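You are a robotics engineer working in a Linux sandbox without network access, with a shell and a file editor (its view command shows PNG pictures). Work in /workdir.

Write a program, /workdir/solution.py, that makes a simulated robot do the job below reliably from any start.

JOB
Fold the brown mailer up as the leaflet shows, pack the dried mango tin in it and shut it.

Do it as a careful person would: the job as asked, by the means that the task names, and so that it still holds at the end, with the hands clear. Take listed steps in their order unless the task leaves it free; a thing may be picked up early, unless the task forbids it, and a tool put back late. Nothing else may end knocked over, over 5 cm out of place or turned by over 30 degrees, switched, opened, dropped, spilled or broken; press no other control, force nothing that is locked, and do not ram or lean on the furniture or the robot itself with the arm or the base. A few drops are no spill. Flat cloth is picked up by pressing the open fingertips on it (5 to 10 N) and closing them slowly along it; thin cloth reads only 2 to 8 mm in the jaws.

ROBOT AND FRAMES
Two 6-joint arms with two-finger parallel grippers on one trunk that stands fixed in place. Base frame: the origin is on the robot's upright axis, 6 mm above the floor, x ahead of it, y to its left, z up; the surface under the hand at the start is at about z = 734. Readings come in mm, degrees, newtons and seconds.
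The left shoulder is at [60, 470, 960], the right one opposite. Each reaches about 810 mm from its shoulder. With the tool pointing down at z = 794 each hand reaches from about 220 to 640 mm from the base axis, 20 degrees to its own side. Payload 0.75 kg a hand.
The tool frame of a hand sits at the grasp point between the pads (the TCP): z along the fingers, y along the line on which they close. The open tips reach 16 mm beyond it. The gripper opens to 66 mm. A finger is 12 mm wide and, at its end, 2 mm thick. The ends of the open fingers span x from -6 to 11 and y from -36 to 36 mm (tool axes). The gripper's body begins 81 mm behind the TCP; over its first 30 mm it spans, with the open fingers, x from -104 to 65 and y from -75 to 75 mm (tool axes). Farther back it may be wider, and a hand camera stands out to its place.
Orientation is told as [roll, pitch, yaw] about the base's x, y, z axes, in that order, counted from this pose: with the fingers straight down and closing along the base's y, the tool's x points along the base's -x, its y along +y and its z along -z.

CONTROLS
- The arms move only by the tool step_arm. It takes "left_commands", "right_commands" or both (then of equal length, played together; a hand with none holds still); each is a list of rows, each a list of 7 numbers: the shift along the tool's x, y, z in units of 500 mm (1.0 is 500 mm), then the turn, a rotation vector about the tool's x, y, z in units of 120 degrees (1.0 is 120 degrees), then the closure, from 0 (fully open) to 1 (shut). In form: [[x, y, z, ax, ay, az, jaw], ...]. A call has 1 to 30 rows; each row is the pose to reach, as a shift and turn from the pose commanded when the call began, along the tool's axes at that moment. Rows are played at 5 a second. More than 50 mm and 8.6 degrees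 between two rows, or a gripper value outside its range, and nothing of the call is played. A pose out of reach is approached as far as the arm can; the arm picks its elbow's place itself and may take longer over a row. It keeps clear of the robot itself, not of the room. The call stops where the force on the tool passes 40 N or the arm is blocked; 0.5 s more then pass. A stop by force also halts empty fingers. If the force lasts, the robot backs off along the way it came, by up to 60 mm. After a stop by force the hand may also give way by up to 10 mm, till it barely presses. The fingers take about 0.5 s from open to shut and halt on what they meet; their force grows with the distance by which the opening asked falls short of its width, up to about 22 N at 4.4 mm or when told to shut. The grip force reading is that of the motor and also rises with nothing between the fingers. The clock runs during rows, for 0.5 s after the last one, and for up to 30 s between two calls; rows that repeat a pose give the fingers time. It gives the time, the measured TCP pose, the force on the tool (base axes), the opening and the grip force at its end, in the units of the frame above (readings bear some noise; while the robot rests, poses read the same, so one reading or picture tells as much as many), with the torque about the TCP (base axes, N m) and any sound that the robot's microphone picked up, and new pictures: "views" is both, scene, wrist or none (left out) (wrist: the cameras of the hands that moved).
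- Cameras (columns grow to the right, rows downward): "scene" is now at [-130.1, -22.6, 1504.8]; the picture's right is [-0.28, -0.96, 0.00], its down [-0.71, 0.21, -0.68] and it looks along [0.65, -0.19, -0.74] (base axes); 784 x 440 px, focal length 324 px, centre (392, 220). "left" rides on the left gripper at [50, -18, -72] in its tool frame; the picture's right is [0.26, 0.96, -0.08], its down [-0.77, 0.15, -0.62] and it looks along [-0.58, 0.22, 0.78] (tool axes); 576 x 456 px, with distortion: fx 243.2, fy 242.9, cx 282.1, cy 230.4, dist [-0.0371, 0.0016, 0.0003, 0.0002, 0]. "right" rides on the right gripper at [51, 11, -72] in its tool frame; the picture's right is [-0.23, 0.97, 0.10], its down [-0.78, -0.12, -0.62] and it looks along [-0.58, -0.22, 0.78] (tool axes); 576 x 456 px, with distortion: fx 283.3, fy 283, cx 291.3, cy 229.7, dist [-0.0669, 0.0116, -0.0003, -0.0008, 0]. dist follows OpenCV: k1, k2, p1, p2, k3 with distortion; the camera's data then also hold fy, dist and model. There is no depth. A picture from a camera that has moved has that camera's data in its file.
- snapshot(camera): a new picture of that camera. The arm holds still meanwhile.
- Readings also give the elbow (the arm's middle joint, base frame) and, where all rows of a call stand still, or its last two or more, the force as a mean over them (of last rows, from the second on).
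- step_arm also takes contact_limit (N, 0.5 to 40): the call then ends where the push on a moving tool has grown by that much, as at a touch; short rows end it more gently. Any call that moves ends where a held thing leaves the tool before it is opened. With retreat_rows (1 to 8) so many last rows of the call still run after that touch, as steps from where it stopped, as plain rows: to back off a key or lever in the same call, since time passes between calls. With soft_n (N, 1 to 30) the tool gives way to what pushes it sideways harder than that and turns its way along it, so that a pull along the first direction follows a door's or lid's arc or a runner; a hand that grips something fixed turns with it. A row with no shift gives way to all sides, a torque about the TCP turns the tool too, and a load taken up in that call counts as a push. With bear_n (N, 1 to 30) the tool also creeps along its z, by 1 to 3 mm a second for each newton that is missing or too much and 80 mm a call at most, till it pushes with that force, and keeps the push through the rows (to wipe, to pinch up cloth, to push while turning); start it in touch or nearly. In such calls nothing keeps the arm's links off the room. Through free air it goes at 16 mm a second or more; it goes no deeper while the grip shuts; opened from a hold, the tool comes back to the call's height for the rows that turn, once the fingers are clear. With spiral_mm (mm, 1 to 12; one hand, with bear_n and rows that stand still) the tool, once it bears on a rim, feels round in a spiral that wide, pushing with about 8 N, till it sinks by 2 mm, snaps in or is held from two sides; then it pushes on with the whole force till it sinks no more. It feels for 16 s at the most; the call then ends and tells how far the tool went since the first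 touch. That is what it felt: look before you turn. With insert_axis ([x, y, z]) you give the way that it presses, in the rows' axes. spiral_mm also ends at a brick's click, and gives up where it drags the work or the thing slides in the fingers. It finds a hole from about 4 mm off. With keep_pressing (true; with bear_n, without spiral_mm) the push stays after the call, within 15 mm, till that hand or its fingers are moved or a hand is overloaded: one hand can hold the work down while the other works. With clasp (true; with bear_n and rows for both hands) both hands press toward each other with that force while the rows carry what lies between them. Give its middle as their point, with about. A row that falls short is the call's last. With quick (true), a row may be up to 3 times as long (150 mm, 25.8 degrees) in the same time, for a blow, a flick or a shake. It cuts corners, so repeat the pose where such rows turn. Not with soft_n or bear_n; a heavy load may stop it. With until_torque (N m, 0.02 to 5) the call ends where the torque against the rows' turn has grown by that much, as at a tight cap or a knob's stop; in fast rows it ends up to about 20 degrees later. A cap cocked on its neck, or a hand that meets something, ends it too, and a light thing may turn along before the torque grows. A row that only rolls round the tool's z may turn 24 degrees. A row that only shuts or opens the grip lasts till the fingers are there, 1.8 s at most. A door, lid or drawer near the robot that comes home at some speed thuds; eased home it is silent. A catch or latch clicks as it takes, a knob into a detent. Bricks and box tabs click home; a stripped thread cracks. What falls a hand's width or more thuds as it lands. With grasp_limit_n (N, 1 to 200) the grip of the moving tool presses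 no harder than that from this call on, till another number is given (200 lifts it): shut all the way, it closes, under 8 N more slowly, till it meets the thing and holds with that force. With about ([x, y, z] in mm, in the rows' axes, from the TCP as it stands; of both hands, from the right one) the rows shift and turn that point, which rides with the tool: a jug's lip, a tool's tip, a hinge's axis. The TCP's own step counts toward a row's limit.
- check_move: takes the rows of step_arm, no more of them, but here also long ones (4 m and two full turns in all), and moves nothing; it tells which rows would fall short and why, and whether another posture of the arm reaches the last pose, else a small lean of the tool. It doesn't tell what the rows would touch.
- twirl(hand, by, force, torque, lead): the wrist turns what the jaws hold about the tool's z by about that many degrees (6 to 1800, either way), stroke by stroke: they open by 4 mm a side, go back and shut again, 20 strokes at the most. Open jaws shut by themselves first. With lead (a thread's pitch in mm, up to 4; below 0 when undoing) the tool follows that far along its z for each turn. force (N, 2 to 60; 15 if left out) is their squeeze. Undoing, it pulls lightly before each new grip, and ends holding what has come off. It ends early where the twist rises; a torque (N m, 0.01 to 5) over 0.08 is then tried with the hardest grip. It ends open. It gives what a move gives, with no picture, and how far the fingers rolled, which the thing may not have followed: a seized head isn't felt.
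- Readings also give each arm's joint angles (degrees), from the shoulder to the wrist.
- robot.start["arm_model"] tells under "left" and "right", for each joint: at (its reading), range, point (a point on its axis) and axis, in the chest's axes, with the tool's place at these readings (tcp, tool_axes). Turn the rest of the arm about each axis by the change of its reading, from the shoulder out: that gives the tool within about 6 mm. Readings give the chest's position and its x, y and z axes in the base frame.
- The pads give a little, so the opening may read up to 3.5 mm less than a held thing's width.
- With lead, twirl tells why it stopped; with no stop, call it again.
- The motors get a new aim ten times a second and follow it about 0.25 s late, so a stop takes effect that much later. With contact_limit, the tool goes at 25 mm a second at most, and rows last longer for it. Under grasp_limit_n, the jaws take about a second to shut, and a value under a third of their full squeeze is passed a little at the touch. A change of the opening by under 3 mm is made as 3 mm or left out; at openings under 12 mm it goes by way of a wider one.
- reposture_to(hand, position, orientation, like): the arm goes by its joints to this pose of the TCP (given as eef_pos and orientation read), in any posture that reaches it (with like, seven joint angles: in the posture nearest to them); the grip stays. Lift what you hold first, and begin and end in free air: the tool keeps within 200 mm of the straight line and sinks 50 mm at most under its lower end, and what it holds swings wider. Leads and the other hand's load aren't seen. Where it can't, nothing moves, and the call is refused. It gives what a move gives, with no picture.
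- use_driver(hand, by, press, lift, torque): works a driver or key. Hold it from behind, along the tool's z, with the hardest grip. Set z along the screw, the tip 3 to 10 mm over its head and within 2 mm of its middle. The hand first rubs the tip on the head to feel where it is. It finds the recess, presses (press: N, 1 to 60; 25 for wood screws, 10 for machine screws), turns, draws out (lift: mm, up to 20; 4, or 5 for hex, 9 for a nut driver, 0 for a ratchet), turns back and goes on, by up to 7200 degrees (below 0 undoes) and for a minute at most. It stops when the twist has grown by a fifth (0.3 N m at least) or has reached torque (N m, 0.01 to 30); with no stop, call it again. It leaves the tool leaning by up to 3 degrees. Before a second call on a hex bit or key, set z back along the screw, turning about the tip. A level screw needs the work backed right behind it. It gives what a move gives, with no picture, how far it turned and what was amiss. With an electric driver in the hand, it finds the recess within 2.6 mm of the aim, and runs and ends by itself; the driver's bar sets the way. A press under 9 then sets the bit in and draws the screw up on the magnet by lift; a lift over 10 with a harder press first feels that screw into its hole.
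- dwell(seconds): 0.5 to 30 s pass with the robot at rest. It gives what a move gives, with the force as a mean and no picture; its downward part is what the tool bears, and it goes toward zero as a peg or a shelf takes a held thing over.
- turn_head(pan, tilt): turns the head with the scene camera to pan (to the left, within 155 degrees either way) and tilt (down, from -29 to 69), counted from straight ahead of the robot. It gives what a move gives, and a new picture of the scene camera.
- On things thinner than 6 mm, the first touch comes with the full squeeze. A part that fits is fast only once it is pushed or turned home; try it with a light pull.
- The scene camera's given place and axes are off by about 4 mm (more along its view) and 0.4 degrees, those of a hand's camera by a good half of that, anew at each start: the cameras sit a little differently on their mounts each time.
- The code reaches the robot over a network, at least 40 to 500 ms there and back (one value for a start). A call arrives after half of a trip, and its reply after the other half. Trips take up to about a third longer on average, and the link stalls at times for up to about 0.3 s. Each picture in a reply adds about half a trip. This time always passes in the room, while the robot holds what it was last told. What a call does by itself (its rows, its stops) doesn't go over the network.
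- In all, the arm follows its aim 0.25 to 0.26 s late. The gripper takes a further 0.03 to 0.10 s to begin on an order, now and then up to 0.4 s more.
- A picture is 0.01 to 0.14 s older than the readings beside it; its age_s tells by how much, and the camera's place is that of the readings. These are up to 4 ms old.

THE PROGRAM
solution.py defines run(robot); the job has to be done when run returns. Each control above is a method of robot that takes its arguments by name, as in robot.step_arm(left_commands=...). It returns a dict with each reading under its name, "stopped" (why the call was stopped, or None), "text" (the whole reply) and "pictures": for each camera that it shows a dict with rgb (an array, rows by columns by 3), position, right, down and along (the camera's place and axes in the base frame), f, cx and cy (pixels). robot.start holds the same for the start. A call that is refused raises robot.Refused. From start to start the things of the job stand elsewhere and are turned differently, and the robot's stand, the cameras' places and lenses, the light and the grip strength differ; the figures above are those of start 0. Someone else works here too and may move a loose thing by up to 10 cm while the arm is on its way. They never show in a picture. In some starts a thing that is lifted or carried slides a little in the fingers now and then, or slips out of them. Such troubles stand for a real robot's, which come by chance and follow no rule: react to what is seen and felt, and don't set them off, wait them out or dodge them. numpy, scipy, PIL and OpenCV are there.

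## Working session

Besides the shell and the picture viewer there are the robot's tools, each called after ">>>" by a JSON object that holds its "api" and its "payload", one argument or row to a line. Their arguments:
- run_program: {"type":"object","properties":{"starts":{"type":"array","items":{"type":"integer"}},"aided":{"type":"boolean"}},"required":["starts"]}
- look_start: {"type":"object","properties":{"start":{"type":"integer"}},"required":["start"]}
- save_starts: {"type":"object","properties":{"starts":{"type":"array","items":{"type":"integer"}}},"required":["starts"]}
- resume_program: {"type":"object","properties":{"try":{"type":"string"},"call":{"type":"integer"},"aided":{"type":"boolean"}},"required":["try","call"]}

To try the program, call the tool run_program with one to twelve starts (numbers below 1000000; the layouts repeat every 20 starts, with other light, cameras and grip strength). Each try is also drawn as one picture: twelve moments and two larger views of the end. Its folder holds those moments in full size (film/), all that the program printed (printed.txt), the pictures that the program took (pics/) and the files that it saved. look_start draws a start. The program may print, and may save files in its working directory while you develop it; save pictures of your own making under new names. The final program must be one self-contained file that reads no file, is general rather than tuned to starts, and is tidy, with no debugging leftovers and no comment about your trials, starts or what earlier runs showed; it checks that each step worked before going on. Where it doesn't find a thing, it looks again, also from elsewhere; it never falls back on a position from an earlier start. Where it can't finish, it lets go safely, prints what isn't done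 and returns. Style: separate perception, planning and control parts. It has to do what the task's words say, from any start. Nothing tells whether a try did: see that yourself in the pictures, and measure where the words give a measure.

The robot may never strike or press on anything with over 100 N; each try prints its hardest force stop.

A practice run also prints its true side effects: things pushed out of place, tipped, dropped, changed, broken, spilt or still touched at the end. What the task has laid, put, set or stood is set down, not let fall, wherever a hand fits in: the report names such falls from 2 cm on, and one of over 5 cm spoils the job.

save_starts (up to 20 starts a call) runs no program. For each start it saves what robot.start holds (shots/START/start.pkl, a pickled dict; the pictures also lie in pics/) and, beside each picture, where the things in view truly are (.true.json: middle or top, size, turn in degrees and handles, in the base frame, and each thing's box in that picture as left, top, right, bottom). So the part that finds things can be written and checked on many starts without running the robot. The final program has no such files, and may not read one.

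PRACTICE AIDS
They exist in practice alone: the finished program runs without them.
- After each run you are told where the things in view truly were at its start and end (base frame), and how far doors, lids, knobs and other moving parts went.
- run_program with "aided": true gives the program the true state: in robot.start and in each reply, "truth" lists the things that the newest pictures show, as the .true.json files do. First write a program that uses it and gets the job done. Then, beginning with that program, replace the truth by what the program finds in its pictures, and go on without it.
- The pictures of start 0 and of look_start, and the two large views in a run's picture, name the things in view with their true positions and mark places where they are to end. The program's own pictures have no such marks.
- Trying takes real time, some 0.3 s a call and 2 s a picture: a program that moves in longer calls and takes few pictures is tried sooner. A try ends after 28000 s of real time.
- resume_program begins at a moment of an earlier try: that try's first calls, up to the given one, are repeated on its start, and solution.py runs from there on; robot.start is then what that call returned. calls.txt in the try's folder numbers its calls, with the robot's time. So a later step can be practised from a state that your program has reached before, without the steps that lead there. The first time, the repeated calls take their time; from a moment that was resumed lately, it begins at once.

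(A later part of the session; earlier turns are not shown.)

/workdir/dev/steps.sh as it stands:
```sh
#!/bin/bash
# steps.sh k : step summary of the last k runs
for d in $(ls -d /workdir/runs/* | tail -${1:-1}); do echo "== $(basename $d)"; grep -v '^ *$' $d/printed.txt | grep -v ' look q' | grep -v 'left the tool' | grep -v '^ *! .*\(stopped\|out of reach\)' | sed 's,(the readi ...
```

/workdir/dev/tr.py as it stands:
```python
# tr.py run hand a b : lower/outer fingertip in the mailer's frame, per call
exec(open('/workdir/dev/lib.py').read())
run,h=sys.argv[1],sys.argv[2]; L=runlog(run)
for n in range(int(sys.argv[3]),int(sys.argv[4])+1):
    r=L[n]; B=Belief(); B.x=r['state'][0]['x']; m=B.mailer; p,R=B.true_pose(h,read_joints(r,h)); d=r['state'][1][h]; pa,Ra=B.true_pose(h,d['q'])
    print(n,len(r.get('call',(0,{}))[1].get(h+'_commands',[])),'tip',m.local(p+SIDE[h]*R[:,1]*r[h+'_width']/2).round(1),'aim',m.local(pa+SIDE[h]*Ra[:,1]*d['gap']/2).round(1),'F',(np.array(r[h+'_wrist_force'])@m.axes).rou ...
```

>>> {"api": "run_program", "payload": {
  "starts": [0,2,3,4,8,9],
  "aided": true
}}

```text
start 0: the program ran to its end; ended at 580 s after 178 calls; force stops 0; side effects: none; picture: runs/087_start0/film.png
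truly, at the start (base frame, mm): brown mailer middle [366.0, 130.0, 735.0], turned 48.0 degrees; dried mango tin middle [428.0, -286.0, 751.0], turned -156.0 degrees; brown mailer inside top [363.0, 133.0, 737.0], turned 48.0 degrees; brown mailer right outer wall middle [444.0, 217.0, 735.0], turned to -0.0 degrees (shut 90.0, open 0.0); brown mailer right wall top middle [464.0, 240.0, 735.0], turned to 0.0 degrees (shut 90.0, open 0.0); brown mailer right back ear middle [380.0, 268.0, 735.0], turned to 0.0 degrees (shut 90.0, open 0.0); brown mailer right inner wall middle [484.0, 261.0, 735.0], turned to 0.0 degrees (shut 90.0, open 0.0); brown mailer right front ear middle [501.0, 159.0, 735.0], turned to -0.0 degrees (shut 90.0, open 0.0); brown mailer back wall middle [304.0, 185.0, 735.0], turned to -0.0 degrees (shut 90.0, open 0.0); brown mailer front wall middle [427.0, 75.0, 735.0], turned to 0.0 degrees (shut 90.0, open 0.0); brown mailer right lid wing middle [308.0, 314.0, 735.0], turned to 0.0 degrees (shut 90.0, open 0.0); brown mailer lid middle [243.0, 240.0, 735.0], turned to -0.0 degrees (shut 90.0, open 0.0); brown mailer left front ear middle [351.0, -8.0, 735.0], turned to -0.0 degrees (shut 90.0, open 0.0); brown mailer left outer wall middle [287.0, 42.0, 735.0], turned to -0.0 degrees (shut 90.0, open 0.0); brown mailer left back ear middle [230.0, 101.0, 735.0], turned to 0.0 degrees (shut 90.0, open 0.0); brown mailer left inner wall middle [247.0, -2.0, 735.0], turned to 0.0 degrees (shut 90.0, open 0.0)
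truly, at the end (base frame, mm): brown mailer middle [394.0, 0.0, 791.0], turned -85.0 degrees; dried mango tin middle [505.0, -369.0, 751.0], turned -156.0 degrees; brown mailer inside top [396.0, 0.0, 787.0], turned -85.0 degrees; brown mailer right inner wall middle [412.0, -176.0, 792.0], turned to 0.5 degrees (shut 90.0, open 0.0); brown mailer right wall top middle [408.0, -147.0, 791.0], turned to 0.7 degrees (shut 90.0, open 0.0); brown mailer right outer wall middle [405.0, -117.0, 791.0], turned to 1.2 degrees (shut 90.0, open 0.0); brown mailer right front ear middle [423.0, -86.0, 827.0], turned to 88.2 degrees (shut 90.0, open 0.0); brown mailer left wall top middle [438.0, 92.0, 798.0], turned to 92.9 degrees (shut 90.0, open 0.0); brown mailer left outer wall middle [411.0, 93.0, 795.0], turned to 89.5 degrees (shut 90.0, open 0.0); brown mailer right back ear middle [431.0, -86.0, 763.0], turned to 86.3 degrees (shut 90.0, open 0.0); brown mailer left lid wing middle [500.0, 109.0, 738.0], turned to 0.1 degrees (shut 90.0, open 0.0); brown mailer right lid wing middle [518.0, -88.0, 738.0], turned to 0.4 degrees (shut 90.0, open 0.0); brown mailer front wall middle [412.0, 2.0, 851.0], turned to 88.1 degrees (shut 90.0, open 0.0); brown mailer back wall middle [427.0, 3.0, 738.0], turned to 88.7 degrees (shut 90.0, open 0.0); brown mailer lid middle [508.0, 11.0, 738.0], turned to -9.3 degrees (shut 90.0, open 0.0); brown mailer tuck flap middle [579.0, 17.0, 752.0], turned to 47.8 degrees (shut 90.0, open 0.0)
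truly, parts that move: brown mailer right outer wall turns from 90 (shut) to 0 (open) degrees: -0 at the start, -0 to 1.7 on the way, 1.2 at the end; brown mailer right wall top turns from 90 (shut) to 0 (open) degrees: 0 at the start, 0 to 0.7 on the way, 0.7 at the end; brown mailer right back ear turns from 90 (shut) to 0 (open) degrees: 0 at the start, -14.7 to 167.3 on the way, 86.3 at the end; brown mailer right inner wall turns from 90 (shut) to 0 (open) degrees: 0 at the start, 0 to 0.5 on the way, 0.5 at the end; brown mailer right front ear turns from 90 (shut) to 0 (open) degrees: -0 at the start, -25.9 to 169.6 on the way, 88.2 at the end; brown mailer back wall turns from 90 (shut) to 0 (open) degrees: -0 at the start, -0 to 143.4 on the way, 88.7 at the end; brown mailer front wall turns from 90 (shut) to 0 (open) degrees: 0 at the start, 0 to 148 on the way, 88.1 at the end; brown mailer right lid wing turns from 90 (shut) to 0 (open) degrees: 0 at the start, 0 to 0.5 on the way, 0.4 at the end

start 2: the program ran to its end; ended at 794 s after 269 calls; force stops 0; side effects: none; picture: runs/087_start2/film.png
truly, at the start (base frame, mm): brown mailer middle [327.0, 132.0, 751.0], turned -92.0 degrees; dried mango tin middle [304.0, -140.0, 766.0], turned 36.0 degrees; brown mailer inside top [331.0, 131.0, 752.0], turned -92.0 degrees; brown mailer right inner wall middle [320.0, -45.0, 751.0], turned to 0.0 degrees (shut 90.0, open 0.0); brown mailer right wall top middle [321.0, -16.0, 751.0], turned to 0.0 degrees (shut 90.0, open 0.0); brown mailer right outer wall middle [322.0, 14.0, 751.0], turned to -0.0 degrees (shut 90.0, open 0.0); brown mailer right back ear middle [404.0, 16.0, 751.0], turned to 0.0 degrees (shut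 90.0, open 0.0); brown mailer right front ear middle [241.0, 22.0, 751.0], turned to -0.0 degrees (shut 90.0, open 0.0); brown mailer right lid wing middle [489.0, 27.0, 751.0], turned to 0.0 degrees (shut 90.0, open 0.0); brown mailer left outer wall middle [331.0, 249.0, 751.0], turned to -0.0 degrees (shut 90.0, open 0.0); brown mailer left back ear middle [412.0, 241.0, 751.0], turned to 0.0 degrees (shut 90.0, open 0.0); brown mailer left wall top middle [332.0, 279.0, 751.0], turned to 0.0 degrees (shut 90.0, open 0.0); brown mailer left inner wall middle [333.0, 308.0, 751.0], turned to 0.0 degrees (shut 90.0, open 0.0); brown mailer back wall middle [410.0, 129.0, 751.0], turned to -0.0 degrees (shut 90.0, open 0.0); brown mailer left front ear middle [249.0, 247.0, 751.0], turned to -0.0 degrees (shut 90.0, open 0.0); brown mailer front wall middle [244.0, 135.0, 751.0], turned to 0.0 degrees (shut 90.0, open 0.0)
truly, at the end (base frame, mm): brown mailer left wall top middle [376.0, 102.0, 804.0], turned to 90.9 degrees (shut 90.0, open 0.0); brown mailer right wall top middle [377.0, -74.0, 804.0], turned to 92.9 degrees (shut 90.0, open 0.0); brown mailer left outer wall middle [376.0, 105.0, 778.0], turned to 89.5 degrees (shut 90.0, open 0.0); brown mailer left lid wing middle [376.0, 94.0, 782.0], turned to 88.8 degrees (shut 90.0, open 0.0); brown mailer left inner wall middle [376.0, 98.0, 778.0], turned to 88.4 degrees (shut 90.0, open 0.0); brown mailer right outer wall middle [377.0, -77.0, 778.0], turned to 89.5 degrees (shut 90.0, open 0.0); brown mailer right lid wing middle [376.0, -66.0, 782.0], turned to 88.8 degrees (shut 90.0, open 0.0); brown mailer right inner wall middle [377.0, -70.0, 778.0], turned to 86.4 degrees (shut 90.0, open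 0.0); brown mailer lid middle [377.0, 14.0, 802.0], turned to 91.0 degrees (shut 90.0, open 0.0); brown mailer front wall middle [319.0, 14.0, 777.0], turned to 89.1 degrees (shut 90.0, open 0.0); brown mailer tuck flap middle [322.0, 14.0, 776.0], turned to 88.5 degrees (shut 90.0, open 0.0); brown mailer back wall middle [432.0, 14.0, 778.0], turned to 91.4 degrees (shut 90.0, open 0.0); leaflet middle [755.0, 43.0, 882.0], turned -98.0 degrees
truly, parts that move: brown mailer right inner wall turns from 90 (shut) to 0 (open) degrees: 0 at the start, 0 to 108.6 on the way, 86.4 at the end; brown mailer right wall top turns from 90 (shut) to 0 (open) degrees: 0 at the start, 0 to 95.6 on the way, 92.9 at the end; brown mailer right outer wall turns from 90 (shut) to 0 (open) degrees: -0 at the start, -0 to 90.4 on the way, 89.5 at the end; brown mailer right back ear turns from 90 (shut) to 0 (open) degrees: 0 at the start, -17.8 to 165.1 on the way, 89.5 at the end; brown mailer right front ear turns from 90 (shut) to 0 (open) degrees: -0 at the start, -29.8 to 169.2 on the way, 89.5 at the end; brown mailer right lid wing turns from 90 (shut) to 0 (open) degrees: 0 at the start, 0 to 171.9 on the way, 88.8 at the end; brown mailer left outer wall turns from 90 (shut) to 0 (open) degrees: -0 at the start, -0 to 90.5 on the way, 89.5 at the end; brown mailer left back ear turns from 90 (shut) to 0 (open) degrees: 0 at the start, -17.8 to 167.4 on the way, 89.5 at the end

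start 3: the program ran to its end; ended at 927 s after 258 calls; force stops 0; side effects: none; picture: runs/087_start3/film.png
truly, at the start (base frame, mm): brown mailer middle [368.0, 124.0, 740.0], turned 42.0 degrees; dried mango tin middle [508.0, -125.0, 756.0], turned -83.0 degrees; brown mailer inside top [365.0, 127.0, 742.0], turned 42.0 degrees; brown mailer left front ear middle [338.0, -11.0, 740.0], turned to -0.0 degrees (shut 90.0, open 0.0); brown mailer left inner wall middle [236.0, 7.0, 740.0], turned to 0.0 degrees (shut 90.0, open 0.0); brown mailer left wall top middle [258.0, 27.0, 740.0], turned to 0.0 degrees (shut 90.0, open 0.0); brown mailer left outer wall middle [280.0, 46.0, 740.0], turned to -0.0 degrees (shut 90.0, open 0.0); brown mailer right back ear middle [398.0, 260.0, 740.0], turned to 0.0 degrees (shut 90.0, open 0.0); brown mailer front wall middle [423.0, 62.0, 740.0], turned to 0.0 degrees (shut 90.0, open 0.0); brown mailer right lid wing middle [332.0, 314.0, 740.0], turned to 0.0 degrees (shut 90.0, open 0.0); brown mailer right wall top middle [478.0, 222.0, 740.0], turned to 0.0 degrees (shut 90.0, open 0.0); brown mailer right outer wall middle [456.0, 202.0, 740.0], turned to -0.0 degrees (shut 90.0, open 0.0); brown mailer right inner wall middle [500.0, 241.0, 740.0], turned to 0.0 degrees (shut 90.0, open 0.0); brown mailer back wall middle [313.0, 187.0, 740.0], turned to -0.0 degrees (shut 90.0, open 0.0); brown mailer lid middle [259.0, 247.0, 740.0], turned to -0.0 degrees (shut 90.0, open 0.0); brown mailer left back ear middle [230.0, 111.0, 740.0], turned to 0.0 degrees (shut 90.0, open 0.0)
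truly, at the end (base frame, mm): brown mailer left wall top middle [387.0, 109.0, 793.0], turned to 90.6 degrees (shut 90.0, open 0.0); brown mailer right wall top middle [390.0, -66.0, 793.0], turned to 93.0 degrees (shut 90.0, open 0.0); brown mailer left outer wall middle [386.0, 113.0, 767.0], turned to 89.5 degrees (shut 90.0, open 0.0); brown mailer left lid wing middle [387.0, 101.0, 772.0], turned to 90.9 degrees (shut 90.0, open 0.0); brown mailer left inner wall middle [387.0, 106.0, 767.0], turned to 88.6 degrees (shut 90.0, open 0.0); brown mailer right outer wall middle [390.0, -69.0, 767.0], turned to 89.5 degrees (shut 90.0, open 0.0); brown mailer right lid wing middle [390.0, -58.0, 772.0], turned to 88.8 degrees (shut 90.0, open 0.0); brown mailer right inner wall middle [390.0, -62.0, 767.0], turned to 86.2 degrees (shut 90.0, open 0.0); brown mailer lid middle [389.0, 22.0, 791.0], turned to 91.5 degrees (shut 90.0, open 0.0); brown mailer front wall middle [332.0, 20.0, 767.0], turned to 89.3 degrees (shut 90.0, open 0.0); brown mailer tuck flap middle [335.0, 21.0, 766.0], turned to 88.0 degrees (shut 90.0, open 0.0); brown mailer back wall middle [444.0, 23.0, 767.0], turned to 90.9 degrees (shut 90.0, open 0.0); leaflet middle [748.0, 141.0, 871.0], turned -76.0 degrees
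truly, parts that move: brown mailer left front ear turns from 90 (shut) to 0 (open) degrees: -0 at the start, -36.2 to 170.9 on the way, 89.5 at the end; brown mailer left inner wall turns from 90 (shut) to 0 (open) degrees: 0 at the start, 0 to 104.3 on the way, 88.6 at the end; brown mailer left wall top turns from 90 (shut) to 0 (open) degrees: 0 at the start, 0 to 94.1 on the way, 90.6 at the end; brown mailer left outer wall turns from 90 (shut) to 0 (open) degrees: -0 at the start, -0 to 90.5 on the way, 89.5 at the end; brown mailer right back ear turns from 90 (shut) to 0 (open) degrees: 0 at the start, -15.6 to 165.7 on the way, 89.5 at the end; brown mailer front wall turns from 90 (shut) to 0 (open) degrees: 0 at the start, 0 to 151.5 on the way, 89.3 at the end; brown mailer right lid wing turns from 90 (shut) to 0 (open) degrees: 0 at the start, 0 to 171 on the way, 88.8 at the end; brown mailer right wall top turns from 90 (shut) to 0 (open) degrees: 0 at the start, 0 to 95 on the way, 93 at the end

start 4: the program ran to its end; ended at 810 s after 258 calls; force stops 0; side effects: none; picture: runs/087_start4/film.png
truly, at the start (base frame, mm): brown mailer middle [394.0, -13.0, 743.0], turned -46.0 degrees; dried mango tin middle [306.0, -250.0, 759.0], turned 32.0 degrees; brown mailer inside top [396.0, -11.0, 745.0], turned -46.0 degrees; brown mailer left outer wall middle [311.0, 71.0, 743.0], turned to -0.0 degrees (shut 90.0, open 0.0); brown mailer left wall top middle [291.0, 92.0, 743.0], turned to 0.0 degrees (shut 90.0, open 0.0); brown mailer left front ear middle [257.0, 10.0, 743.0], turned to -0.0 degrees (shut 90.0, open 0.0); brown mailer left back ear middle [374.0, 124.0, 743.0], turned to 0.0 degrees (shut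 90.0, open 0.0); brown mailer left inner wall middle [270.0, 113.0, 743.0], turned to 0.0 degrees (shut 90.0, open 0.0); brown mailer front wall middle [334.0, -71.0, 743.0], turned to 0.0 degrees (shut 90.0, open 0.0); brown mailer back wall middle [453.0, 45.0, 743.0], turned to -0.0 degrees (shut 90.0, open 0.0); brown mailer left lid wing middle [443.0, 173.0, 743.0], turned to 0.0 degrees (shut 90.0, open 0.0); brown mailer lid middle [511.0, 102.0, 743.0], turned to -0.0 degrees (shut 90.0, open 0.0); brown mailer right outer wall middle [476.0, -97.0, 743.0], turned to -0.0 degrees (shut 90.0, open 0.0); brown mailer right front ear middle [414.0, -151.0, 743.0], turned to -0.0 degrees (shut 90.0, open 0.0); brown mailer right back ear middle [530.0, -36.0, 743.0], turned to 0.0 degrees (shut 90.0, open 0.0); brown mailer right wall top middle [497.0, -119.0, 743.0], turned to 0.0 degrees (shut 90.0, open 0.0)
truly, at the end (base frame, mm): brown mailer right wall top middle [408.0, -119.0, 796.0], turned to 92.7 degrees (shut 90.0, open 0.0); brown mailer left wall top middle [405.0, 56.0, 796.0], turned to 91.7 degrees (shut 90.0, open 0.0); brown mailer right outer wall middle [408.0, -123.0, 770.0], turned to 89.5 degrees (shut 90.0, open 0.0); brown mailer right lid wing middle [408.0, -112.0, 775.0], turned to 88.8 degrees (shut 90.0, open 0.0); brown mailer right inner wall middle [408.0, -116.0, 770.0], turned to 86.5 degrees (shut 90.0, open 0.0); brown mailer left outer wall middle [405.0, 59.0, 770.0], turned to 89.5 degrees (shut 90.0, open 0.0); brown mailer left lid wing middle [406.0, 48.0, 775.0], turned to 88.8 degrees (shut 90.0, open 0.0); brown mailer left inner wall middle [405.0, 52.0, 770.0], turned to 87.5 degrees (shut 90.0, open 0.0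); brown mailer lid middle [407.0, -32.0, 794.0], turned to 91.2 degrees (shut 90.0, open 0.0); brown mailer front wall middle [350.0, -33.0, 770.0], turned to 89.2 degrees (shut 90.0, open 0.0); brown mailer tuck flap middle [353.0, -32.0, 769.0], turned to 88.3 degrees (shut 90.0, open 0.0); brown mailer back wall middle [463.0, -31.0, 770.0], turned to 91.2 degrees (shut 90.0, open 0.0)
truly, parts that move: brown mailer left outer wall turns from 90 (shut) to 0 (open) degrees: -0 at the start, -0 to 90.5 on the way, 89.5 at the end; brown mailer left wall top turns from 90 (shut) to 0 (open) degrees: 0 at the start, 0 to 94.7 on the way, 91.7 at the end; brown mailer left front ear turns from 90 (shut) to 0 (open) degrees: -0 at the start, -29.5 to 172 on the way, 89.5 at the end; brown mailer left back ear turns from 90 (shut) to 0 (open) degrees: 0 at the start, -26.2 to 159.3 on the way, 89.5 at the end; brown mailer left inner wall turns from 90 (shut) to 0 (open) degrees: 0 at the start, 0 to 109 on the way, 87.5 at the end; brown mailer front wall turns from 90 (shut) to 0 (open) degrees: 0 at the start, 0 to 149.6 on the way, 89.2 at the end; brown mailer back wall turns from 90 (shut) to 0 (open) degrees: -0 at the start, -0 to 148.1 on the way, 91.2 at the end; brown mailer left lid wing turns from 90 (shut) to 0 (open) degrees: 0 at the start, 0 to 159 on the way, 88.8 at the end

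start 8: the program ran to its end; ended at 650 s after 212 calls; force stops 2, the hardest at 45 N; side effects: none; picture: runs/087_start8/film.png
truly, at the start (base frame, mm): brown mailer middle [463.0, 144.0, 750.0], turned -26.0 degrees; dried mango tin middle [391.0, -71.0, 765.0], turned 117.0 degrees; brown mailer inside top [465.0, 148.0, 751.0], turned -26.0 degrees; brown mailer front wall middle [428.0, 69.0, 750.0], turned to 0.0 degrees (shut 90.0, open 0.0); brown mailer left front ear middle [327.0, 118.0, 750.0], turned to -0.0 degrees (shut 90.0, open 0.0); brown mailer right front ear middle [529.0, 22.0, 750.0], turned to -0.0 degrees (shut 90.0, open 0.0); brown mailer left wall top middle [331.0, 207.0, 750.0], turned to -0.0 degrees (shut 90.0, open 0.0); brown mailer left inner wall middle [304.0, 220.0, 750.0], turned to -0.0 degrees (shut 90.0, open 0.0); brown mailer left outer wall middle [357.0, 195.0, 750.0], turned to -0.0 degrees (shut 90.0, open 0.0); brown mailer left back ear middle [397.0, 266.0, 750.0], turned to 0.0 degrees (shut 90.0, open 0.0); brown mailer left lid wing middle [446.0, 336.0, 750.0], turned to 0.0 degrees (shut 90.0, open 0.0); brown mailer back wall middle [499.0, 219.0, 750.0], turned to -0.0 degrees (shut 90.0, open 0.0); brown mailer right outer wall middle [570.0, 93.0, 750.0], turned to -0.0 degrees (shut 90.0, open 0.0); leaflet middle [681.0, -124.0, 881.0], turned -138.0 degrees; brown mailer right wall top middle [596.0, 80.0, 750.0], turned to 0.0 degrees (shut 90.0, open 0.0); brown mailer lid middle [534.0, 292.0, 750.0], turned to -0.0 degrees (shut 90.0, open 0.0)
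truly, at the end (base frame, mm): brown mailer middle [331.0, -35.0, 750.0], turned -1.0 degrees; dried mango tin middle [430.0, -296.0, 765.0], turned 95.0 degrees; brown mailer inside top [331.0, -31.0, 751.0], turned -1.0 degrees; brown mailer tuck flap middle [337.0, 192.0, 782.0], turned to 65.1 degrees (shut 90.0, open 0.0); brown mailer lid middle [336.0, 129.0, 757.0], turned to -1.1 degrees (shut 90.0, open 0.0); brown mailer front wall middle [329.0, -118.0, 750.0], turned to 0.0 degrees (shut 90.0, open 0.0); brown mailer left lid wing middle [237.0, 133.0, 757.0], turned to 0.0 degrees (shut 90.0, open 0.0); brown mailer left front ear middle [217.0, -114.0, 750.0], turned to 0.0 degrees (shut 90.0, open 0.0); brown mailer right lid wing middle [434.0, 128.0, 757.0], turned to 0.1 degrees (shut 90.0, open 0.0); brown mailer right front ear middle [441.0, -119.0, 750.0], turned to 0.0 degrees (shut 90.0, open 0.0); brown mailer back wall middle [333.0, 48.0, 752.0], turned to 4.5 degrees (shut 90.0, open 0.0); brown mailer left outer wall middle [214.0, -32.0, 750.0], turned to 0.1 degrees (shut 90.0, open 0.0); brown mailer left back ear middle [221.0, 50.0, 752.0], turned to 0.0 degrees (shut 90.0, open 0.0); brown mailer left wall top middle [184.0, -31.0, 750.0], turned to -0.0 degrees (shut 90.0, open 0.0); brown mailer right outer wall middle [449.0, -38.0, 750.0], turned to 0.1 degrees (shut 90.0, open 0.0); brown mailer left inner wall middle [155.0, -30.0, 750.0], turned to -0.0 degrees (shut 90.0, open 0.0)
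truly, parts that move: brown mailer front wall turns from 90 (shut) to 0 (open) degrees: 0 at the start, 0 to 0.1 on the way, 0 at the end; brown mailer left front ear turns from 90 (shut) to 0 (open) degrees: -0 at the start, -0 to -0 on the way, 0 at the end; brown mailer right front ear turns from 90 (shut) to 0 (open) degrees: -0 at the start, -0 to -0 on the way, 0 at the end; brown mailer left wall top turns from 90 (shut) to 0 (open) degrees: -0 at the start, -0 to -0 on the way, -0 at the end; brown mailer left inner wall turns from 90 (shut) to 0 (open) degrees: -0 at the start, -0 to -0 on the way, -0 at the end; brown mailer left outer wall turns from 90 (shut) to 0 (open) degrees: -0 at the start, -0 to 0.1 on the way, 0.1 at the end; brown mailer left back ear turns from 90 (shut) to 0 (open) degrees: 0 at the start, 0 to 0.1 on the way, 0 at the end; brown mailer left lid wing turns from 90 (shut) to 0 (open) degrees: 0 at the start, 0 to 0.1 on the way, 0 at the end

start 9: the program ran to its end; ended at 696 s after 237 calls; force stops 0; side effects: none; picture: runs/087_start9/film.png
truly, at the start (base frame, mm): brown mailer middle [458.0, 161.0, 732.0], turned -170.0 degrees; dried mango tin middle [356.0, -139.0, 747.0], turned 133.0 degrees; brown mailer inside top [459.0, 157.0, 733.0], turned -170.0 degrees; brown mailer front wall middle [443.0, 243.0, 732.0], turned to 0.0 degrees (shut 90.0, open 0.0); brown mailer right lid wing middle [391.0, -19.0, 732.0], turned to 0.0 degrees (shut 90.0, open 0.0); brown mailer left front ear middle [554.0, 262.0, 732.0], turned to -0.0 degrees (shut 90.0, open 0.0); brown mailer right front ear middle [333.0, 221.0, 732.0], turned to -0.0 degrees (shut 90.0, open 0.0); brown mailer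 right back ear middle [363.0, 61.0, 732.0], turned to 0.0 degrees (shut 90.0, open 0.0); brown mailer left outer wall middle [574.0, 182.0, 732.0], turned to -0.0 degrees (shut 90.0, open 0.0); brown mailer right outer wall middle [343.0, 140.0, 732.0], turned to -0.0 degrees (shut 90.0, open 0.0); brown mailer lid middle [488.0, -1.0, 732.0], turned to -0.0 degrees (shut 90.0, open 0.0); brown mailer tuck flap middle [502.0, -77.0, 732.0], turned to -0.0 degrees (shut 90.0, open 0.0); brown mailer back wall middle [473.0, 79.0, 732.0], turned to -0.0 degrees (shut 90.0, open 0.0); brown mailer left wall top middle [603.0, 188.0, 732.0], turned to 0.0 degrees (shut 90.0, open 0.0); brown mailer right wall top middle [313.0, 135.0, 732.0], turned to 0.0 degrees (shut 90.0, open 0.0); brown mailer left inner wall middle [632.0, 193.0, 732.0], turned to 0.0 degrees (shut 90.0, open 0.0)
truly, at the end (base frame, mm): brown mailer left wall top middle [377.0, 94.0, 785.0], turned to 92.0 degrees (shut 90.0, open 0.0); brown mailer right wall top middle [377.0, -81.0, 785.0], turned to 92.8 degrees (shut 90.0, open 0.0); brown mailer left outer wall middle [377.0, 98.0, 759.0], turned to 89.5 degrees (shut 90.0, open 0.0); brown mailer left lid wing middle [377.0, 87.0, 763.0], turned to 88.8 degrees (shut 90.0, open 0.0); brown mailer right outer wall middle [377.0, -84.0, 759.0], turned to 89.5 degrees (shut 90.0, open 0.0); brown mailer left inner wall middle [377.0, 90.0, 759.0], turned to 87.2 degrees (shut 90.0, open 0.0); brown mailer right lid wing middle [377.0, -73.0, 763.0], turned to 88.8 degrees (shut 90.0, open 0.0); brown mailer right inner wall middle [377.0, -77.0, 758.0], turned to 86.4 degrees (shut 90.0, open 0.0); brown mailer lid middle [377.0, 7.0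, 782.0], turned to 91.0 degrees (shut 90.0, open 0.0); brown mailer front wall middle [320.0, 7.0, 758.0], turned to 89.1 degrees (shut 90.0, open 0.0); brown mailer tuck flap middle [323.0, 7.0, 757.0], turned to 88.5 degrees (shut 90.0, open 0.0); brown mailer back wall middle [433.0, 7.0, 758.0], turned to 91.4 degrees (shut 90.0, open 0.0)
truly, parts that move: brown mailer front wall turns from 90 (shut) to 0 (open) degrees: 0 at the start, 0 to 149.4 on the way, 89.1 at the end; brown mailer right lid wing turns from 90 (shut) to 0 (open) degrees: 0 at the start, 0 to 162.9 on the way, 88.8 at the end; brown mailer left front ear turns from 90 (shut) to 0 (open) degrees: -0 at the start, -28.8 to 169.7 on the way, 89.5 at the end; brown mailer right front ear turns from 90 (shut) to 0 (open) degrees: -0 at the start, -28.8 to 170.5 on the way, 89.5 at the end; brown mailer right back ear turns from 90 (shut) to 0 (open) degrees: 0 at the start, -19.3 to 165 on the way, 89.5 at the end; brown mailer left outer wall turns from 90 (shut) to 0 (open) degrees: -0 at the start, -0 to 90.5 on the way, 89.5 at the end; brown mailer right outer wall turns from 90 (shut) to 0 (open) degrees: -0 at the start, -0 to 90.5 on the way, 89.5 at the end; brown mailer lid turns from 90 (shut) to 0 (open) degrees: -0 at the start, -42 to 91 on the way, 91 at the end
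```

```bash
cd /workdir && dev/steps.sh 6 | cut -c1-200
```

```text
== 087_start0
#3 6s put tin aside => [366 130 735 y48 t0] 
#16 42s lay blank straight => [399 -35 735 y12 t0] 
#24 64s get lid off table => [393 -67 735 y10 t0] ba6 li4 
#51 139s crease tuck => [393 -66 735 y10 t0] ba6 li4 tu63 
#60 165s raise front and back walls => [396 -70 735 y10 t0] fr87 ba77 li(-11) tu48 fe-(-9) fe+(-9) 
#79 235s turn tray to face robot => [376 3 735 y-87 t0] tu48 fe-(-9) fe+(-9) 
#87 274s fold right front ear in => [377 1 735 y-87 t0] tu48 fe-(-9) fe+88 
#98 308s fold right back ear in => [378 0 735 y-87 t0] tu48 fe-(-9) fe+88 be+86 
#109 344s fold left front ear in => [379 1 735 y-87 t0] tu48 fe-89 fe+88 be+86 
#120 381s fold left back ear in => [380 2 735 y-87 t0] tu48 fe-89 be-88 fe+88 be+86 
#131 417s get left side off table => [371 0 735 y-88 t0] tu48 fe-89 be-88 o-18 fe+88 be+86 
#143 450s roll left side over ! 153 heard: click, click => [374 -3 735 y-87 t0] tu48 fe-90 be-90 o-90 t-81 i-98 fe+88 be+86 WRONG t-91
#158 505s press left side home#164 540s LOOK FAILED mailer is not where it should be | [394 0 791 y-85 t82] fr88 li(-9) tu48 fe-90 o-90 fe+88 be+86#167 549s LOOK FAILED mailer is not where it should b
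== 087_start2
#3 5s put tin aside => [327 132 751 y-92 t0] 
#14 36s lay blank straight => [415 65 751 y-169 t0] 
#22 55s lay blank straight => [415 66 751 y-177 t0] 
#30 71s get lid off table => [411 83 751 y-178 t0] ba5 li6 
#49 116s crease tuck => [412 82 751 y-178 t0] ba5 li6 tu67 
#58 138s raise front and back walls => [411 85 751 y-178 t0] fr87 ba77 li(-13) tu52 fe-(-11) be-(-5) fe+(-11) be+(-5) 
#77 196s turn tray to face robot => [372 6 751 y-91 t0] tu52 fe-(-11) be-(-5) fe+(-11) be+(-5) 
#84 232s fold right front ear in => [373 5 751 y-91 t0] tu52 fe-(-11) be-(-5) fe+88 be+(-5) 
#95 264s fold right back ear in => [374 4 751 y-91 t0] tu52 fe-(-11) be-(-5) fe+88 be+84 
#106 296s fold left front ear in => [374 4 751 y-91 t0] tu52 fe-88 be-(-5) fe+88 be+84 
#117 329s fold left back ear in => [375 4 751 y-92 t0] tu52 fe-88 be-85 fe+88 be+84 
#128 362s get left side off table => [366 2 751 y-92 t0] tu52 fe-88 be-85 o-17 fe+88 be+84 
#140 390s roll left side over ! 150 heard: click, click => [344 -9 751 y-79 t0] li(-14) tu52 be-90 o-90 t-81 i-98 fe+88 be+84 
#155 441s turn tray to face robot => [369 1 751 y-89 t0] li(-14) tu52 be-90 o-90 t-81 i-98 fe+88 be+84 
#162 472s press left side home => [369 2 751 y-89 t0] tu52 fe-90 be-90 o-90 t-93 i-86 fe+88 be+84 
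#168 487s get right side off table => [370 3 751 y-89 t0] li(-14) tu52 be-90 o-90 t-93 i-86 fe+88 be+84 o+19 
#180 514s roll right side over FAIL side wall does not close round its ears. => [369 10 751 y-90 t0] tu52 fe-90 be-90 o-90 t-92 i-87 fe+88 be+85 o+51 t+54 i+39 
#194 561s roll right side over ! 204 heard: click, click => [375 12 751 y-90 t0] tu52 fe-90 be-90 o-90 t-91 i-88 fe+90 be+90 o+90 t+81 i+98 WRONG t+63 i+64
#209 621s press right side home => [375 12 751 y-90 t0] tu52 fe-90 be-90 o-90 t-91 i-88 fe+90 be+90 o+90 t+93 i+86 
#215 654s fold left wing => [374 14 751 y-88 t0] li(-14) tu52 be-90 w-88 o-90 t-91 i-88 fe+90 be+90 o+90 t+93 i+86 
#229 686s fold right wing => [376 10 751 y-90 t0] tu52 fe-90 be-90 w-88 o-90 t-91 i-88 fe+90 be+90 w+88 o+90 t+93 i+86 
#243 721s pack tin FAIL tin has been moved. => [376 10 751 y-90 t0] tu52 fe-90 be-90 w-88 o-90 t-91 i-88 fe+90 be+90 w+88 o+90 t+93 i+86 
#248 736s pack tin => [377 11 751 y-90 t0] tu52 fe-90 be-90 w-88 o-90 t-91 i-88 fe+90 be+90 w+88 o+90 t+93 i+86 
#261 767s shut lid => fr89 ba91 li91 tu88 w-89 o-90 t-91 i-88 w+89 o+90 t+93 i+86 
END []
== 087_start3
#3 6s put tin aside => [368 124 740 y42 t0] 
#14 42s lay blank straight => [407 -50 740 y4 t0] 
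#22 65s get lid off table => [403 -66 740 y4 t0] ba3 li8 
#41 121s crease tuck => [404 -66 740 y5 t0] ba3 li8 tu65 
#50 148s raise front and back walls => [409 -71 740 y5 t0] fr89 ba78 li(-10) tu50 fe-(-17) be-(-3) fe+(-17) be+(-3) 
#69 216s turn tray to face robot => [372 -2 740 y-89 t0] tu50 fe-(-17) be-(-3) fe+(-17) be+(-3) 
#76 271s fold right front ear in => [373 -3 740 y-89 t0] tu50 fe-(-17) be-(-3) fe+90 be+(-3) 
#87 308s fold right back ear in => [374 -4 740 y-89 t0] tu50 fe-(-17) be-(-3) fe+90 be+86 
#98 347s fold left front ear in => [375 -3 740 y-89 t0] tu50 fe-90 be-(-3) fe+90 be+86 
#109 387s fold left back ear in => [376 -2 740 y-89 t0] tu50 fe-90 be-90 fe+90 be+86 
#120 425s get left side off table => [368 -3 740 y-90 t0] tu50 fe-90 be-89 o-18 fe+90 be+86 
#132 460s roll left side over ! 142 heard: click, click => [371 -1 740 y-90 t0] tu50 fe-90 be-90 o-90 t-81 i-98 fe+90 be+86 WRONG t-63 i-64
#147 519s press left side home => [327 14 740 y-96 t0] li(-11) tu50 fe-90 be-90 o-90 t-93 i-86 be+86 
#153 555s turn tray to face robot => [369 4 740 y-90 t0] tu50 fe-90 be-90 o-90 t-93 i-86 fe+90 be+86 
#160 574s get right side off table => [371 6 740 y-90 t0] tu50 fe-90 be-90 o-90 t-93 i-86 fe+90 be+86 o+18 
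#172 607s roll right side over FAIL side wall does not close round its ears. => [375 15 740 y-91 t0] tu50 fe-90 be-90 o-90 t-92 i-88 fe+89 be+86 o+52 t+54 i+62 WRONG t+67 i+46
#186 661s roll right side over ! 196 heard: click, click => [385 19 740 y-90 t0] tu55 fe-90 be-90 o-90 t-91 i-89 fe+90 be+90 o+90 t+81 i+98 WRONG t+64 i+64
#201 729s press right side home => [385 19 740 y-90 t0] tu55 fe-90 be-90 o-90 t-91 i-89 fe+90 be+90 o+90 t+93 i+86 
#207 758s fold left wing => [384 21 740 y-89 t0] tu55 fe-90 be-90 w-91 o-90 t-91 i-89 fe+90 be+90 o+90 t+93 i+86 
#221 798s fold right wing => [386 17 740 y-89 t0] tu55 fe-90 be-90 w-91 o-90 t-91 i-89 fe+90 be+90 w+89 o+90 t+93 i+86 
#235 846s pack tin => [389 19 740 y-89 t0] tu55 fe-90 be-90 w-91 o-90 t-91 i-89 fe+90 be+90 w+89 o+90 t+93 i+86 
#250 895s shut lid => fr89 ba91 li92 tu88 w-91 o-90 t-91 i-89 w+89 o+90 t+93 i+86 WRONG tu114
END []
== 087_start4
#3 6s put tin aside => [394 -13 743 y-46 t0] 
#14 35s lay blank straight => [416 -56 744 y-13 t0] 
#22 52s lay blank straight => [415 -63 744 y-5 t0] 
#30 70s get lid off table => [409 -87 743 y-4 t0] ba6 li4 
#49 119s crease tuck => [410 -86 748 y-4 t4] ba6 li4 tu69 
#58 142s get lid off table => [410 -85 744 y-5 t0] ba7 li6 tu69 
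#70 201s raise front and back walls => [413 -87 743 y-5 t0] fr87 ba80 li(-19) tu53 fe-(-12) be-(-10) fe+(-12) be+(-10) 
#89 260s turn tray to face robot => [406 -27 743 y-87 t0] tu53 fe-(-12) be-(-10) fe+(-12) be+(-10) 
#96 310s fold right front ear in => [406 -27 743 y-87 t0] tu53 fe-(-12) be-(-10) fe+88 be+(-10) 
#107 342s fold right back ear in => [406 -27 743 y-87 t0] tu53 fe-(-12) be-(-10) fe+88 be+86 
#118 376s fold left front ear in => [407 -26 743 y-87 t0] tu53 fe-90 be-(-10) fe+88 be+86 
#129 412s fold left back ear in => [411 -26 743 y-89 t0] tu53 fe-90 be-82 fe+88 be+86 
#140 446s get left side off table => [400 -27 743 y-89 t0] tu53 fe-90 be-82 o-19 fe+88 be+86 
#152 477s roll left side over ! 164 heard: click, click => [409 -34 743 y-89 t0] tu53 fe-90 be-90 o-90 t-82 i-97 fe+87 be+86 
#167 531s press left side home => [409 -34 743 y-89 t0] tu53 fe-90 be-90 o-90 t-93 i-86 fe+87 be+86 
#173 553s get right side off table => [408 -32 743 y-88 t0] li(-19) tu53 fe-90 o-90 t-93 i-86 fe+87 be+86 o+18 
#185 581s roll right side over FAIL a move was refused (row 1 steps farther than a row can; nothing moved). => [408 -32 743 y-88 t0] li(-19) tu53 fe-90 o-90 t-93 i-86 fe+87 be+86 o+18 
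#187 588s roll right side over ! 197 heard: click, click => [408 -30 743 y-89 t0] tu53 fe-90 be-90 o-90 t-92 i-88 fe+90 be+90 o+90 t+82 i+98 WRONG t+95
#202 647s press right side home => [409 -30 743 y-89 t0] tu53 fe-90 be-90 o-90 t-92 i-88 fe+90 be+90 o+90 t+93 i+86 
#208 674s fold left wing => [409 -28 743 y-87 t0] tu53 fe-90 be-90 w-82 o-90 t-92 i-88 fe+90 be+90 o+90 t+93 i+86 
#222 708s fold right wing => [409 -29 743 y-89 t0] tu53 fe-90 be-90 w-82 o-90 t-92 i-88 fe+90 be+90 w+83 o+90 t+93 i+86 
#236 745s pack tin => [409 -29 743 y-89 t0] tu53 fe-90 be-90 w-82 o-90 t-92 i-88 fe+90 be+90 w+83 o+90 t+93 i+86 
#249 779s shut lid => fr89 ba91 li91 tu88 w-89 o-90 t-92 i-88 w+89 o+90 t+93 i+86 
END []
== 087_start8
#3 6s put tin aside => [463 144 750 y-26 t0] 
#16 49s lay blank straight => [323 -4 750 y-25 t0] 
#24 74s lay blank straight => [320 -36 750 y-7 t0] 
#32 98s lay blank straight => [327 -35 750 y-3 t0] 
#40 120s get lid off table => [310 -91 750 y-3 t0] ba7 
#75 228s crease tuck => [310 -92 750 y-3 t0] ba5 tu65 
#84 256s lay blank straight => [331 -41 750 y-1 t0] ba4 tu65 
#92 285s get lid off table FAIL move was stopped in row 5 (left hand): force on tool passed its limit at 40 N  => [331 -41 750 y-1 t0] ba4 tu65 
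#109 333s get lid off table => [331 -37 750 y-1 t0] ba5 tu65 
#144 442s get lid off table FAIL move was stopped in row 5 (left hand): force on tool passed its limit at 45 N  => [331 -36 750 y-1 t0] ba5 tu65 
#177 540s get lid off table => [331 -35 750 y-1 t0] ba4 tu65 
END ['get lid off table', 'raise front and back walls', 'turn tray to face robot', 'fold right front ear in', 'fold right back ear in', 'fold left front ear in', 'fold left back ear in', 'get left sid
== 087_start9
#3 5s put tin aside => [458 161 732 y-170 t0] 
#16 40s lay blank straight => [430 82 732 y-180 t0] 
#24 57s get lid off table => [427 117 732 y179 t0] ba7 
#43 104s crease tuck => [428 117 732 y179 t0] ba7 tu66 
#52 128s raise front and back walls => [429 121 732 y179 t0] fr87 ba77 li(-17) tu54 fe-(-11) be-(-6) fe+(-11) be+(-6) 
#71 188s turn tray to face robot => [378 7 732 y-91 t0] tu54 fe-(-11) be-(-6) fe+(-11) be+(-6) 
#78 225s fold right front ear in => [379 5 732 y-91 t0] tu54 fe-(-11) be-(-6) fe+88 be+(-6) 
#89 257s fold right back ear in => [380 5 732 y-91 t0] tu54 fe-(-11) be-(-6) fe+88 be+85 
#100 290s fold left front ear in => [380 5 732 y-91 t0] tu54 fe-88 be-(-6) fe+88 be+85 
#111 325s fold left back ear in => [380 5 732 y-91 t0] tu54 fe-88 be-87 fe+88 be+85 
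#122 358s get left side off table => [370 4 732 y-91 t0] tu54 fe-88 be-87 o-18 fe+88 be+84 
#134 389s roll left side over ! 144 heard: click, click => [371 0 732 y-90 t0] tu54 fe-90 be-90 o-90 t-81 i-98 fe+88 be+85 
#149 441s press left side home => [372 2 732 y-90 t0] tu54 fe-90 be-90 o-90 t-93 i-86 fe+88 be+85 
#155 462s get right side off table => [373 3 732 y-89 t0] tu54 fe-90 be-90 o-90 t-93 i-86 fe+88 be+85 o+19 
#167 490s roll right side over ! 177 heard: click, click => [375 5 732 y-89 t0] tu54 fe-90 be-90 o-90 t-92 i-87 fe+90 be+90 o+90 t+81 i+98 
#182 541s press right side home => [375 5 732 y-89 t0] tu54 fe-90 be-90 o-90 t-92 i-87 fe+90 be+90 o+90 t+93 i+86 
#188 562s fold left wing => [377 8 732 y-89 t0] tu54 fe-90 be-90 w-80 o-90 t-92 i-87 fe+90 be+90 o+90 t+93 i+86 
#202 596s fold right wing => [377 5 732 y-90 t0] tu54 fe-90 be-90 w-80 o-90 t-92 i-87 fe+90 be+90 w+84 o+90 t+93 i+86 
#216 632s pack tin => [377 5 732 y-90 t0] tu54 fe-90 be-90 w-80 o-90 t-92 i-87 fe+90 be+90 w+83 o+90 t+93 i+86 
#229 666s shut lid => fr89 ba91 li91 tu88 w-89 o-90 t-92 i-87 w+89 o+90 t+93 i+86 
END []
```

View /workdir/runs/087_start9/film.png

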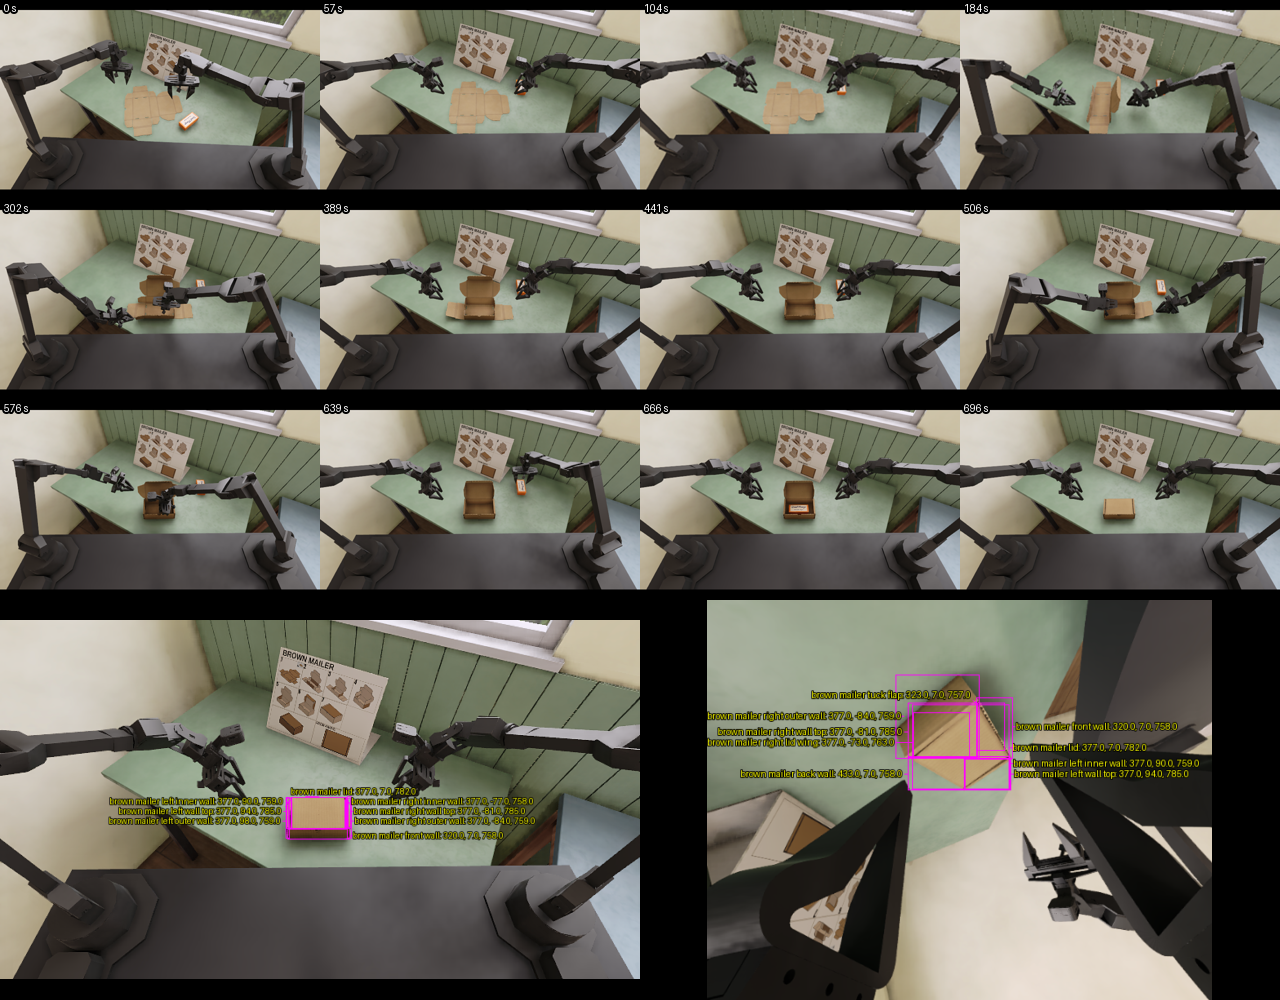

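```bash
cd /workdir && grep -v '^ *$' runs/087_start0/printed.txt | awk '/STEP #158/{p=1} p' | head -8 | cut -c1-260; python3 dev/tr.py 087_start0 left 158 163 | cut -c1-200; python3 dev/tr.py 087_start3 left 147 152 | cut -c1-200
```

```text
STEP #158 505s press the left side home
#160 528s look q0.80 [369 -7 737 y-87] fr88 ba88 li(-11) tu47 fe-88 be-88 o-89 t-90 i-96 fe+88 be+89 | [374 -3 735 y-87 t0] fr88 ba88 li(-12) tu48 fe-90 be-90 o-90 t-81 i-98 fe+88 be+86
#164 540s LOOK FAILED the mailer is not where it should be | [394 0 791 y-85 t82] fr88 li(-9) tu48 fe-90 o-90 fe+88 be+86
#167 549s LOOK FAILED the mailer is not where it should be | [394 0 791 y-85 t82] fr88 o-90 fe+88
#170 558s LOOK FAILED the mailer is not where it should be | [394 0 791 y-85 t82] fr88 ba89 o-90 fe+88 be+86
#174 568s LOOK FAILED the mailer is not where it should be | [394 0 791 y-85 t82] fr88 o-90 fe+88
#178 580s LOOK FAILED the mailer is not where it should be | [394 0 791 y-85 t82] fr88 ba89 li(-9) tu48 o-90 t-93 fe+88 be+86
  File "solution.py", line 1534, in look
158 1 tip [-200.7   14.1  175.9] aim [-200.4   12.4  172. ] F [ 4.  4. -2.] q5 48 [374 -3 735 y-87 t0] tu48 fe-90 be-90 o-90 t-81 i-98 fe+88 be+86
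159 13 tip [-82.3   1.1  79.7] aim [-80.   0.  80.] F [0. 1. 2.] q5 19 [374 -3 735 y-87 t0] fr88 ba88 li(-12) tu48 fe-90 be-90 o-90 t-81 i-98 fe+88 be+86
160 1 tip [-82.    2.2  79.7] aim [-79.6   0.7  80. ] F [-0.  2.  2.] q5 19 [374 -3 735 y-87 t0] fr88 ba88 li(-12) tu48 fe-90 be-90 o-90 t-81 i-98 fe+88 be+86
161 17 tip [-82.6   0.4  56.7] aim [-80.   0.  55.] F [-0. -3. 28.] q5 21 [375 -4 735 y-87 t0] fr88 ba88 li(-12) tu48 fe-90 be-90 o-90 t-94 i-86 fe+88 be+86
162 8 tip [-81.5   0.9  79.7] aim [-80.    0.1  80. ] F [ 3.  3. -4.] q5 19 [376 -1 751 y-87 t5] fr88 ba88 li(-12) tu48 fe-90 be-90 o-90 t-93 i-86 fe+88 be+86
163 13 tip [-199.5   14.6  175. ] aim [-199.9   15.9  172.4] F [ 1.  1. -4.] q5 48 [394 0 791 y-85 t82] fr88 fe-90 be-90 o-90 t-93 i-86 fe+88 be+86
147 1 tip [-197.6    4.3  175.8] aim [-197.7    3.5  173.6] F [ 3.  5. -2.] q5 51 [371 -1 740 y-90 t0] tu50 fe-90 be-90 o-90 t-81 i-98 fe+90 be+86
148 12 tip [-83.6   1.   76.8] aim [-80.  -0.  80.] F [-2. -1.  2.] q5 24 [371 -1 740 y-90 t0] fr89 ba89 li(-12) tu50 fe-90 be-90 o-90 t-81 i-98 fe+90 be+86
149 1 tip [-82.5   1.9  76.6] aim [-78.9   0.9  79.6] F [-0. -1.  1.] q5 24 [371 -1 740 y-90 t0] fr89 ba89 li(-12) tu50 fe-90 be-90 o-90 t-81 i-98 fe+90 be+86
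150 17 tip [-82.9   0.9  56.8] aim [-80.  -0.  55.] F [-6. -6. 35.] q5 24 [372 -2 740 y-90 t0] fr89 ba89 li(-12) tu50 fe-90 be-90 o-90 t-94 i-86 fe+90 be+86
151 8 tip [-80.3   2.4  80.3] aim [-80.  -0.  80.] F [ 2.  3. -4.] q5 23 [365 -1 758 y-90 t10] fr89 ba89 li(-12) tu50 fe-90 be-90 o-90 t-93 i-86 fe+90
152 12 tip [-198.8    7.4  173.7] aim [-199.     6.2  172.3] F [ 2.  2. -4.] q5 52 [327 14 740 y-96 t0] li(-11) tu50 fe-90 be-90 o-90 t-93 i-86 be+86
```

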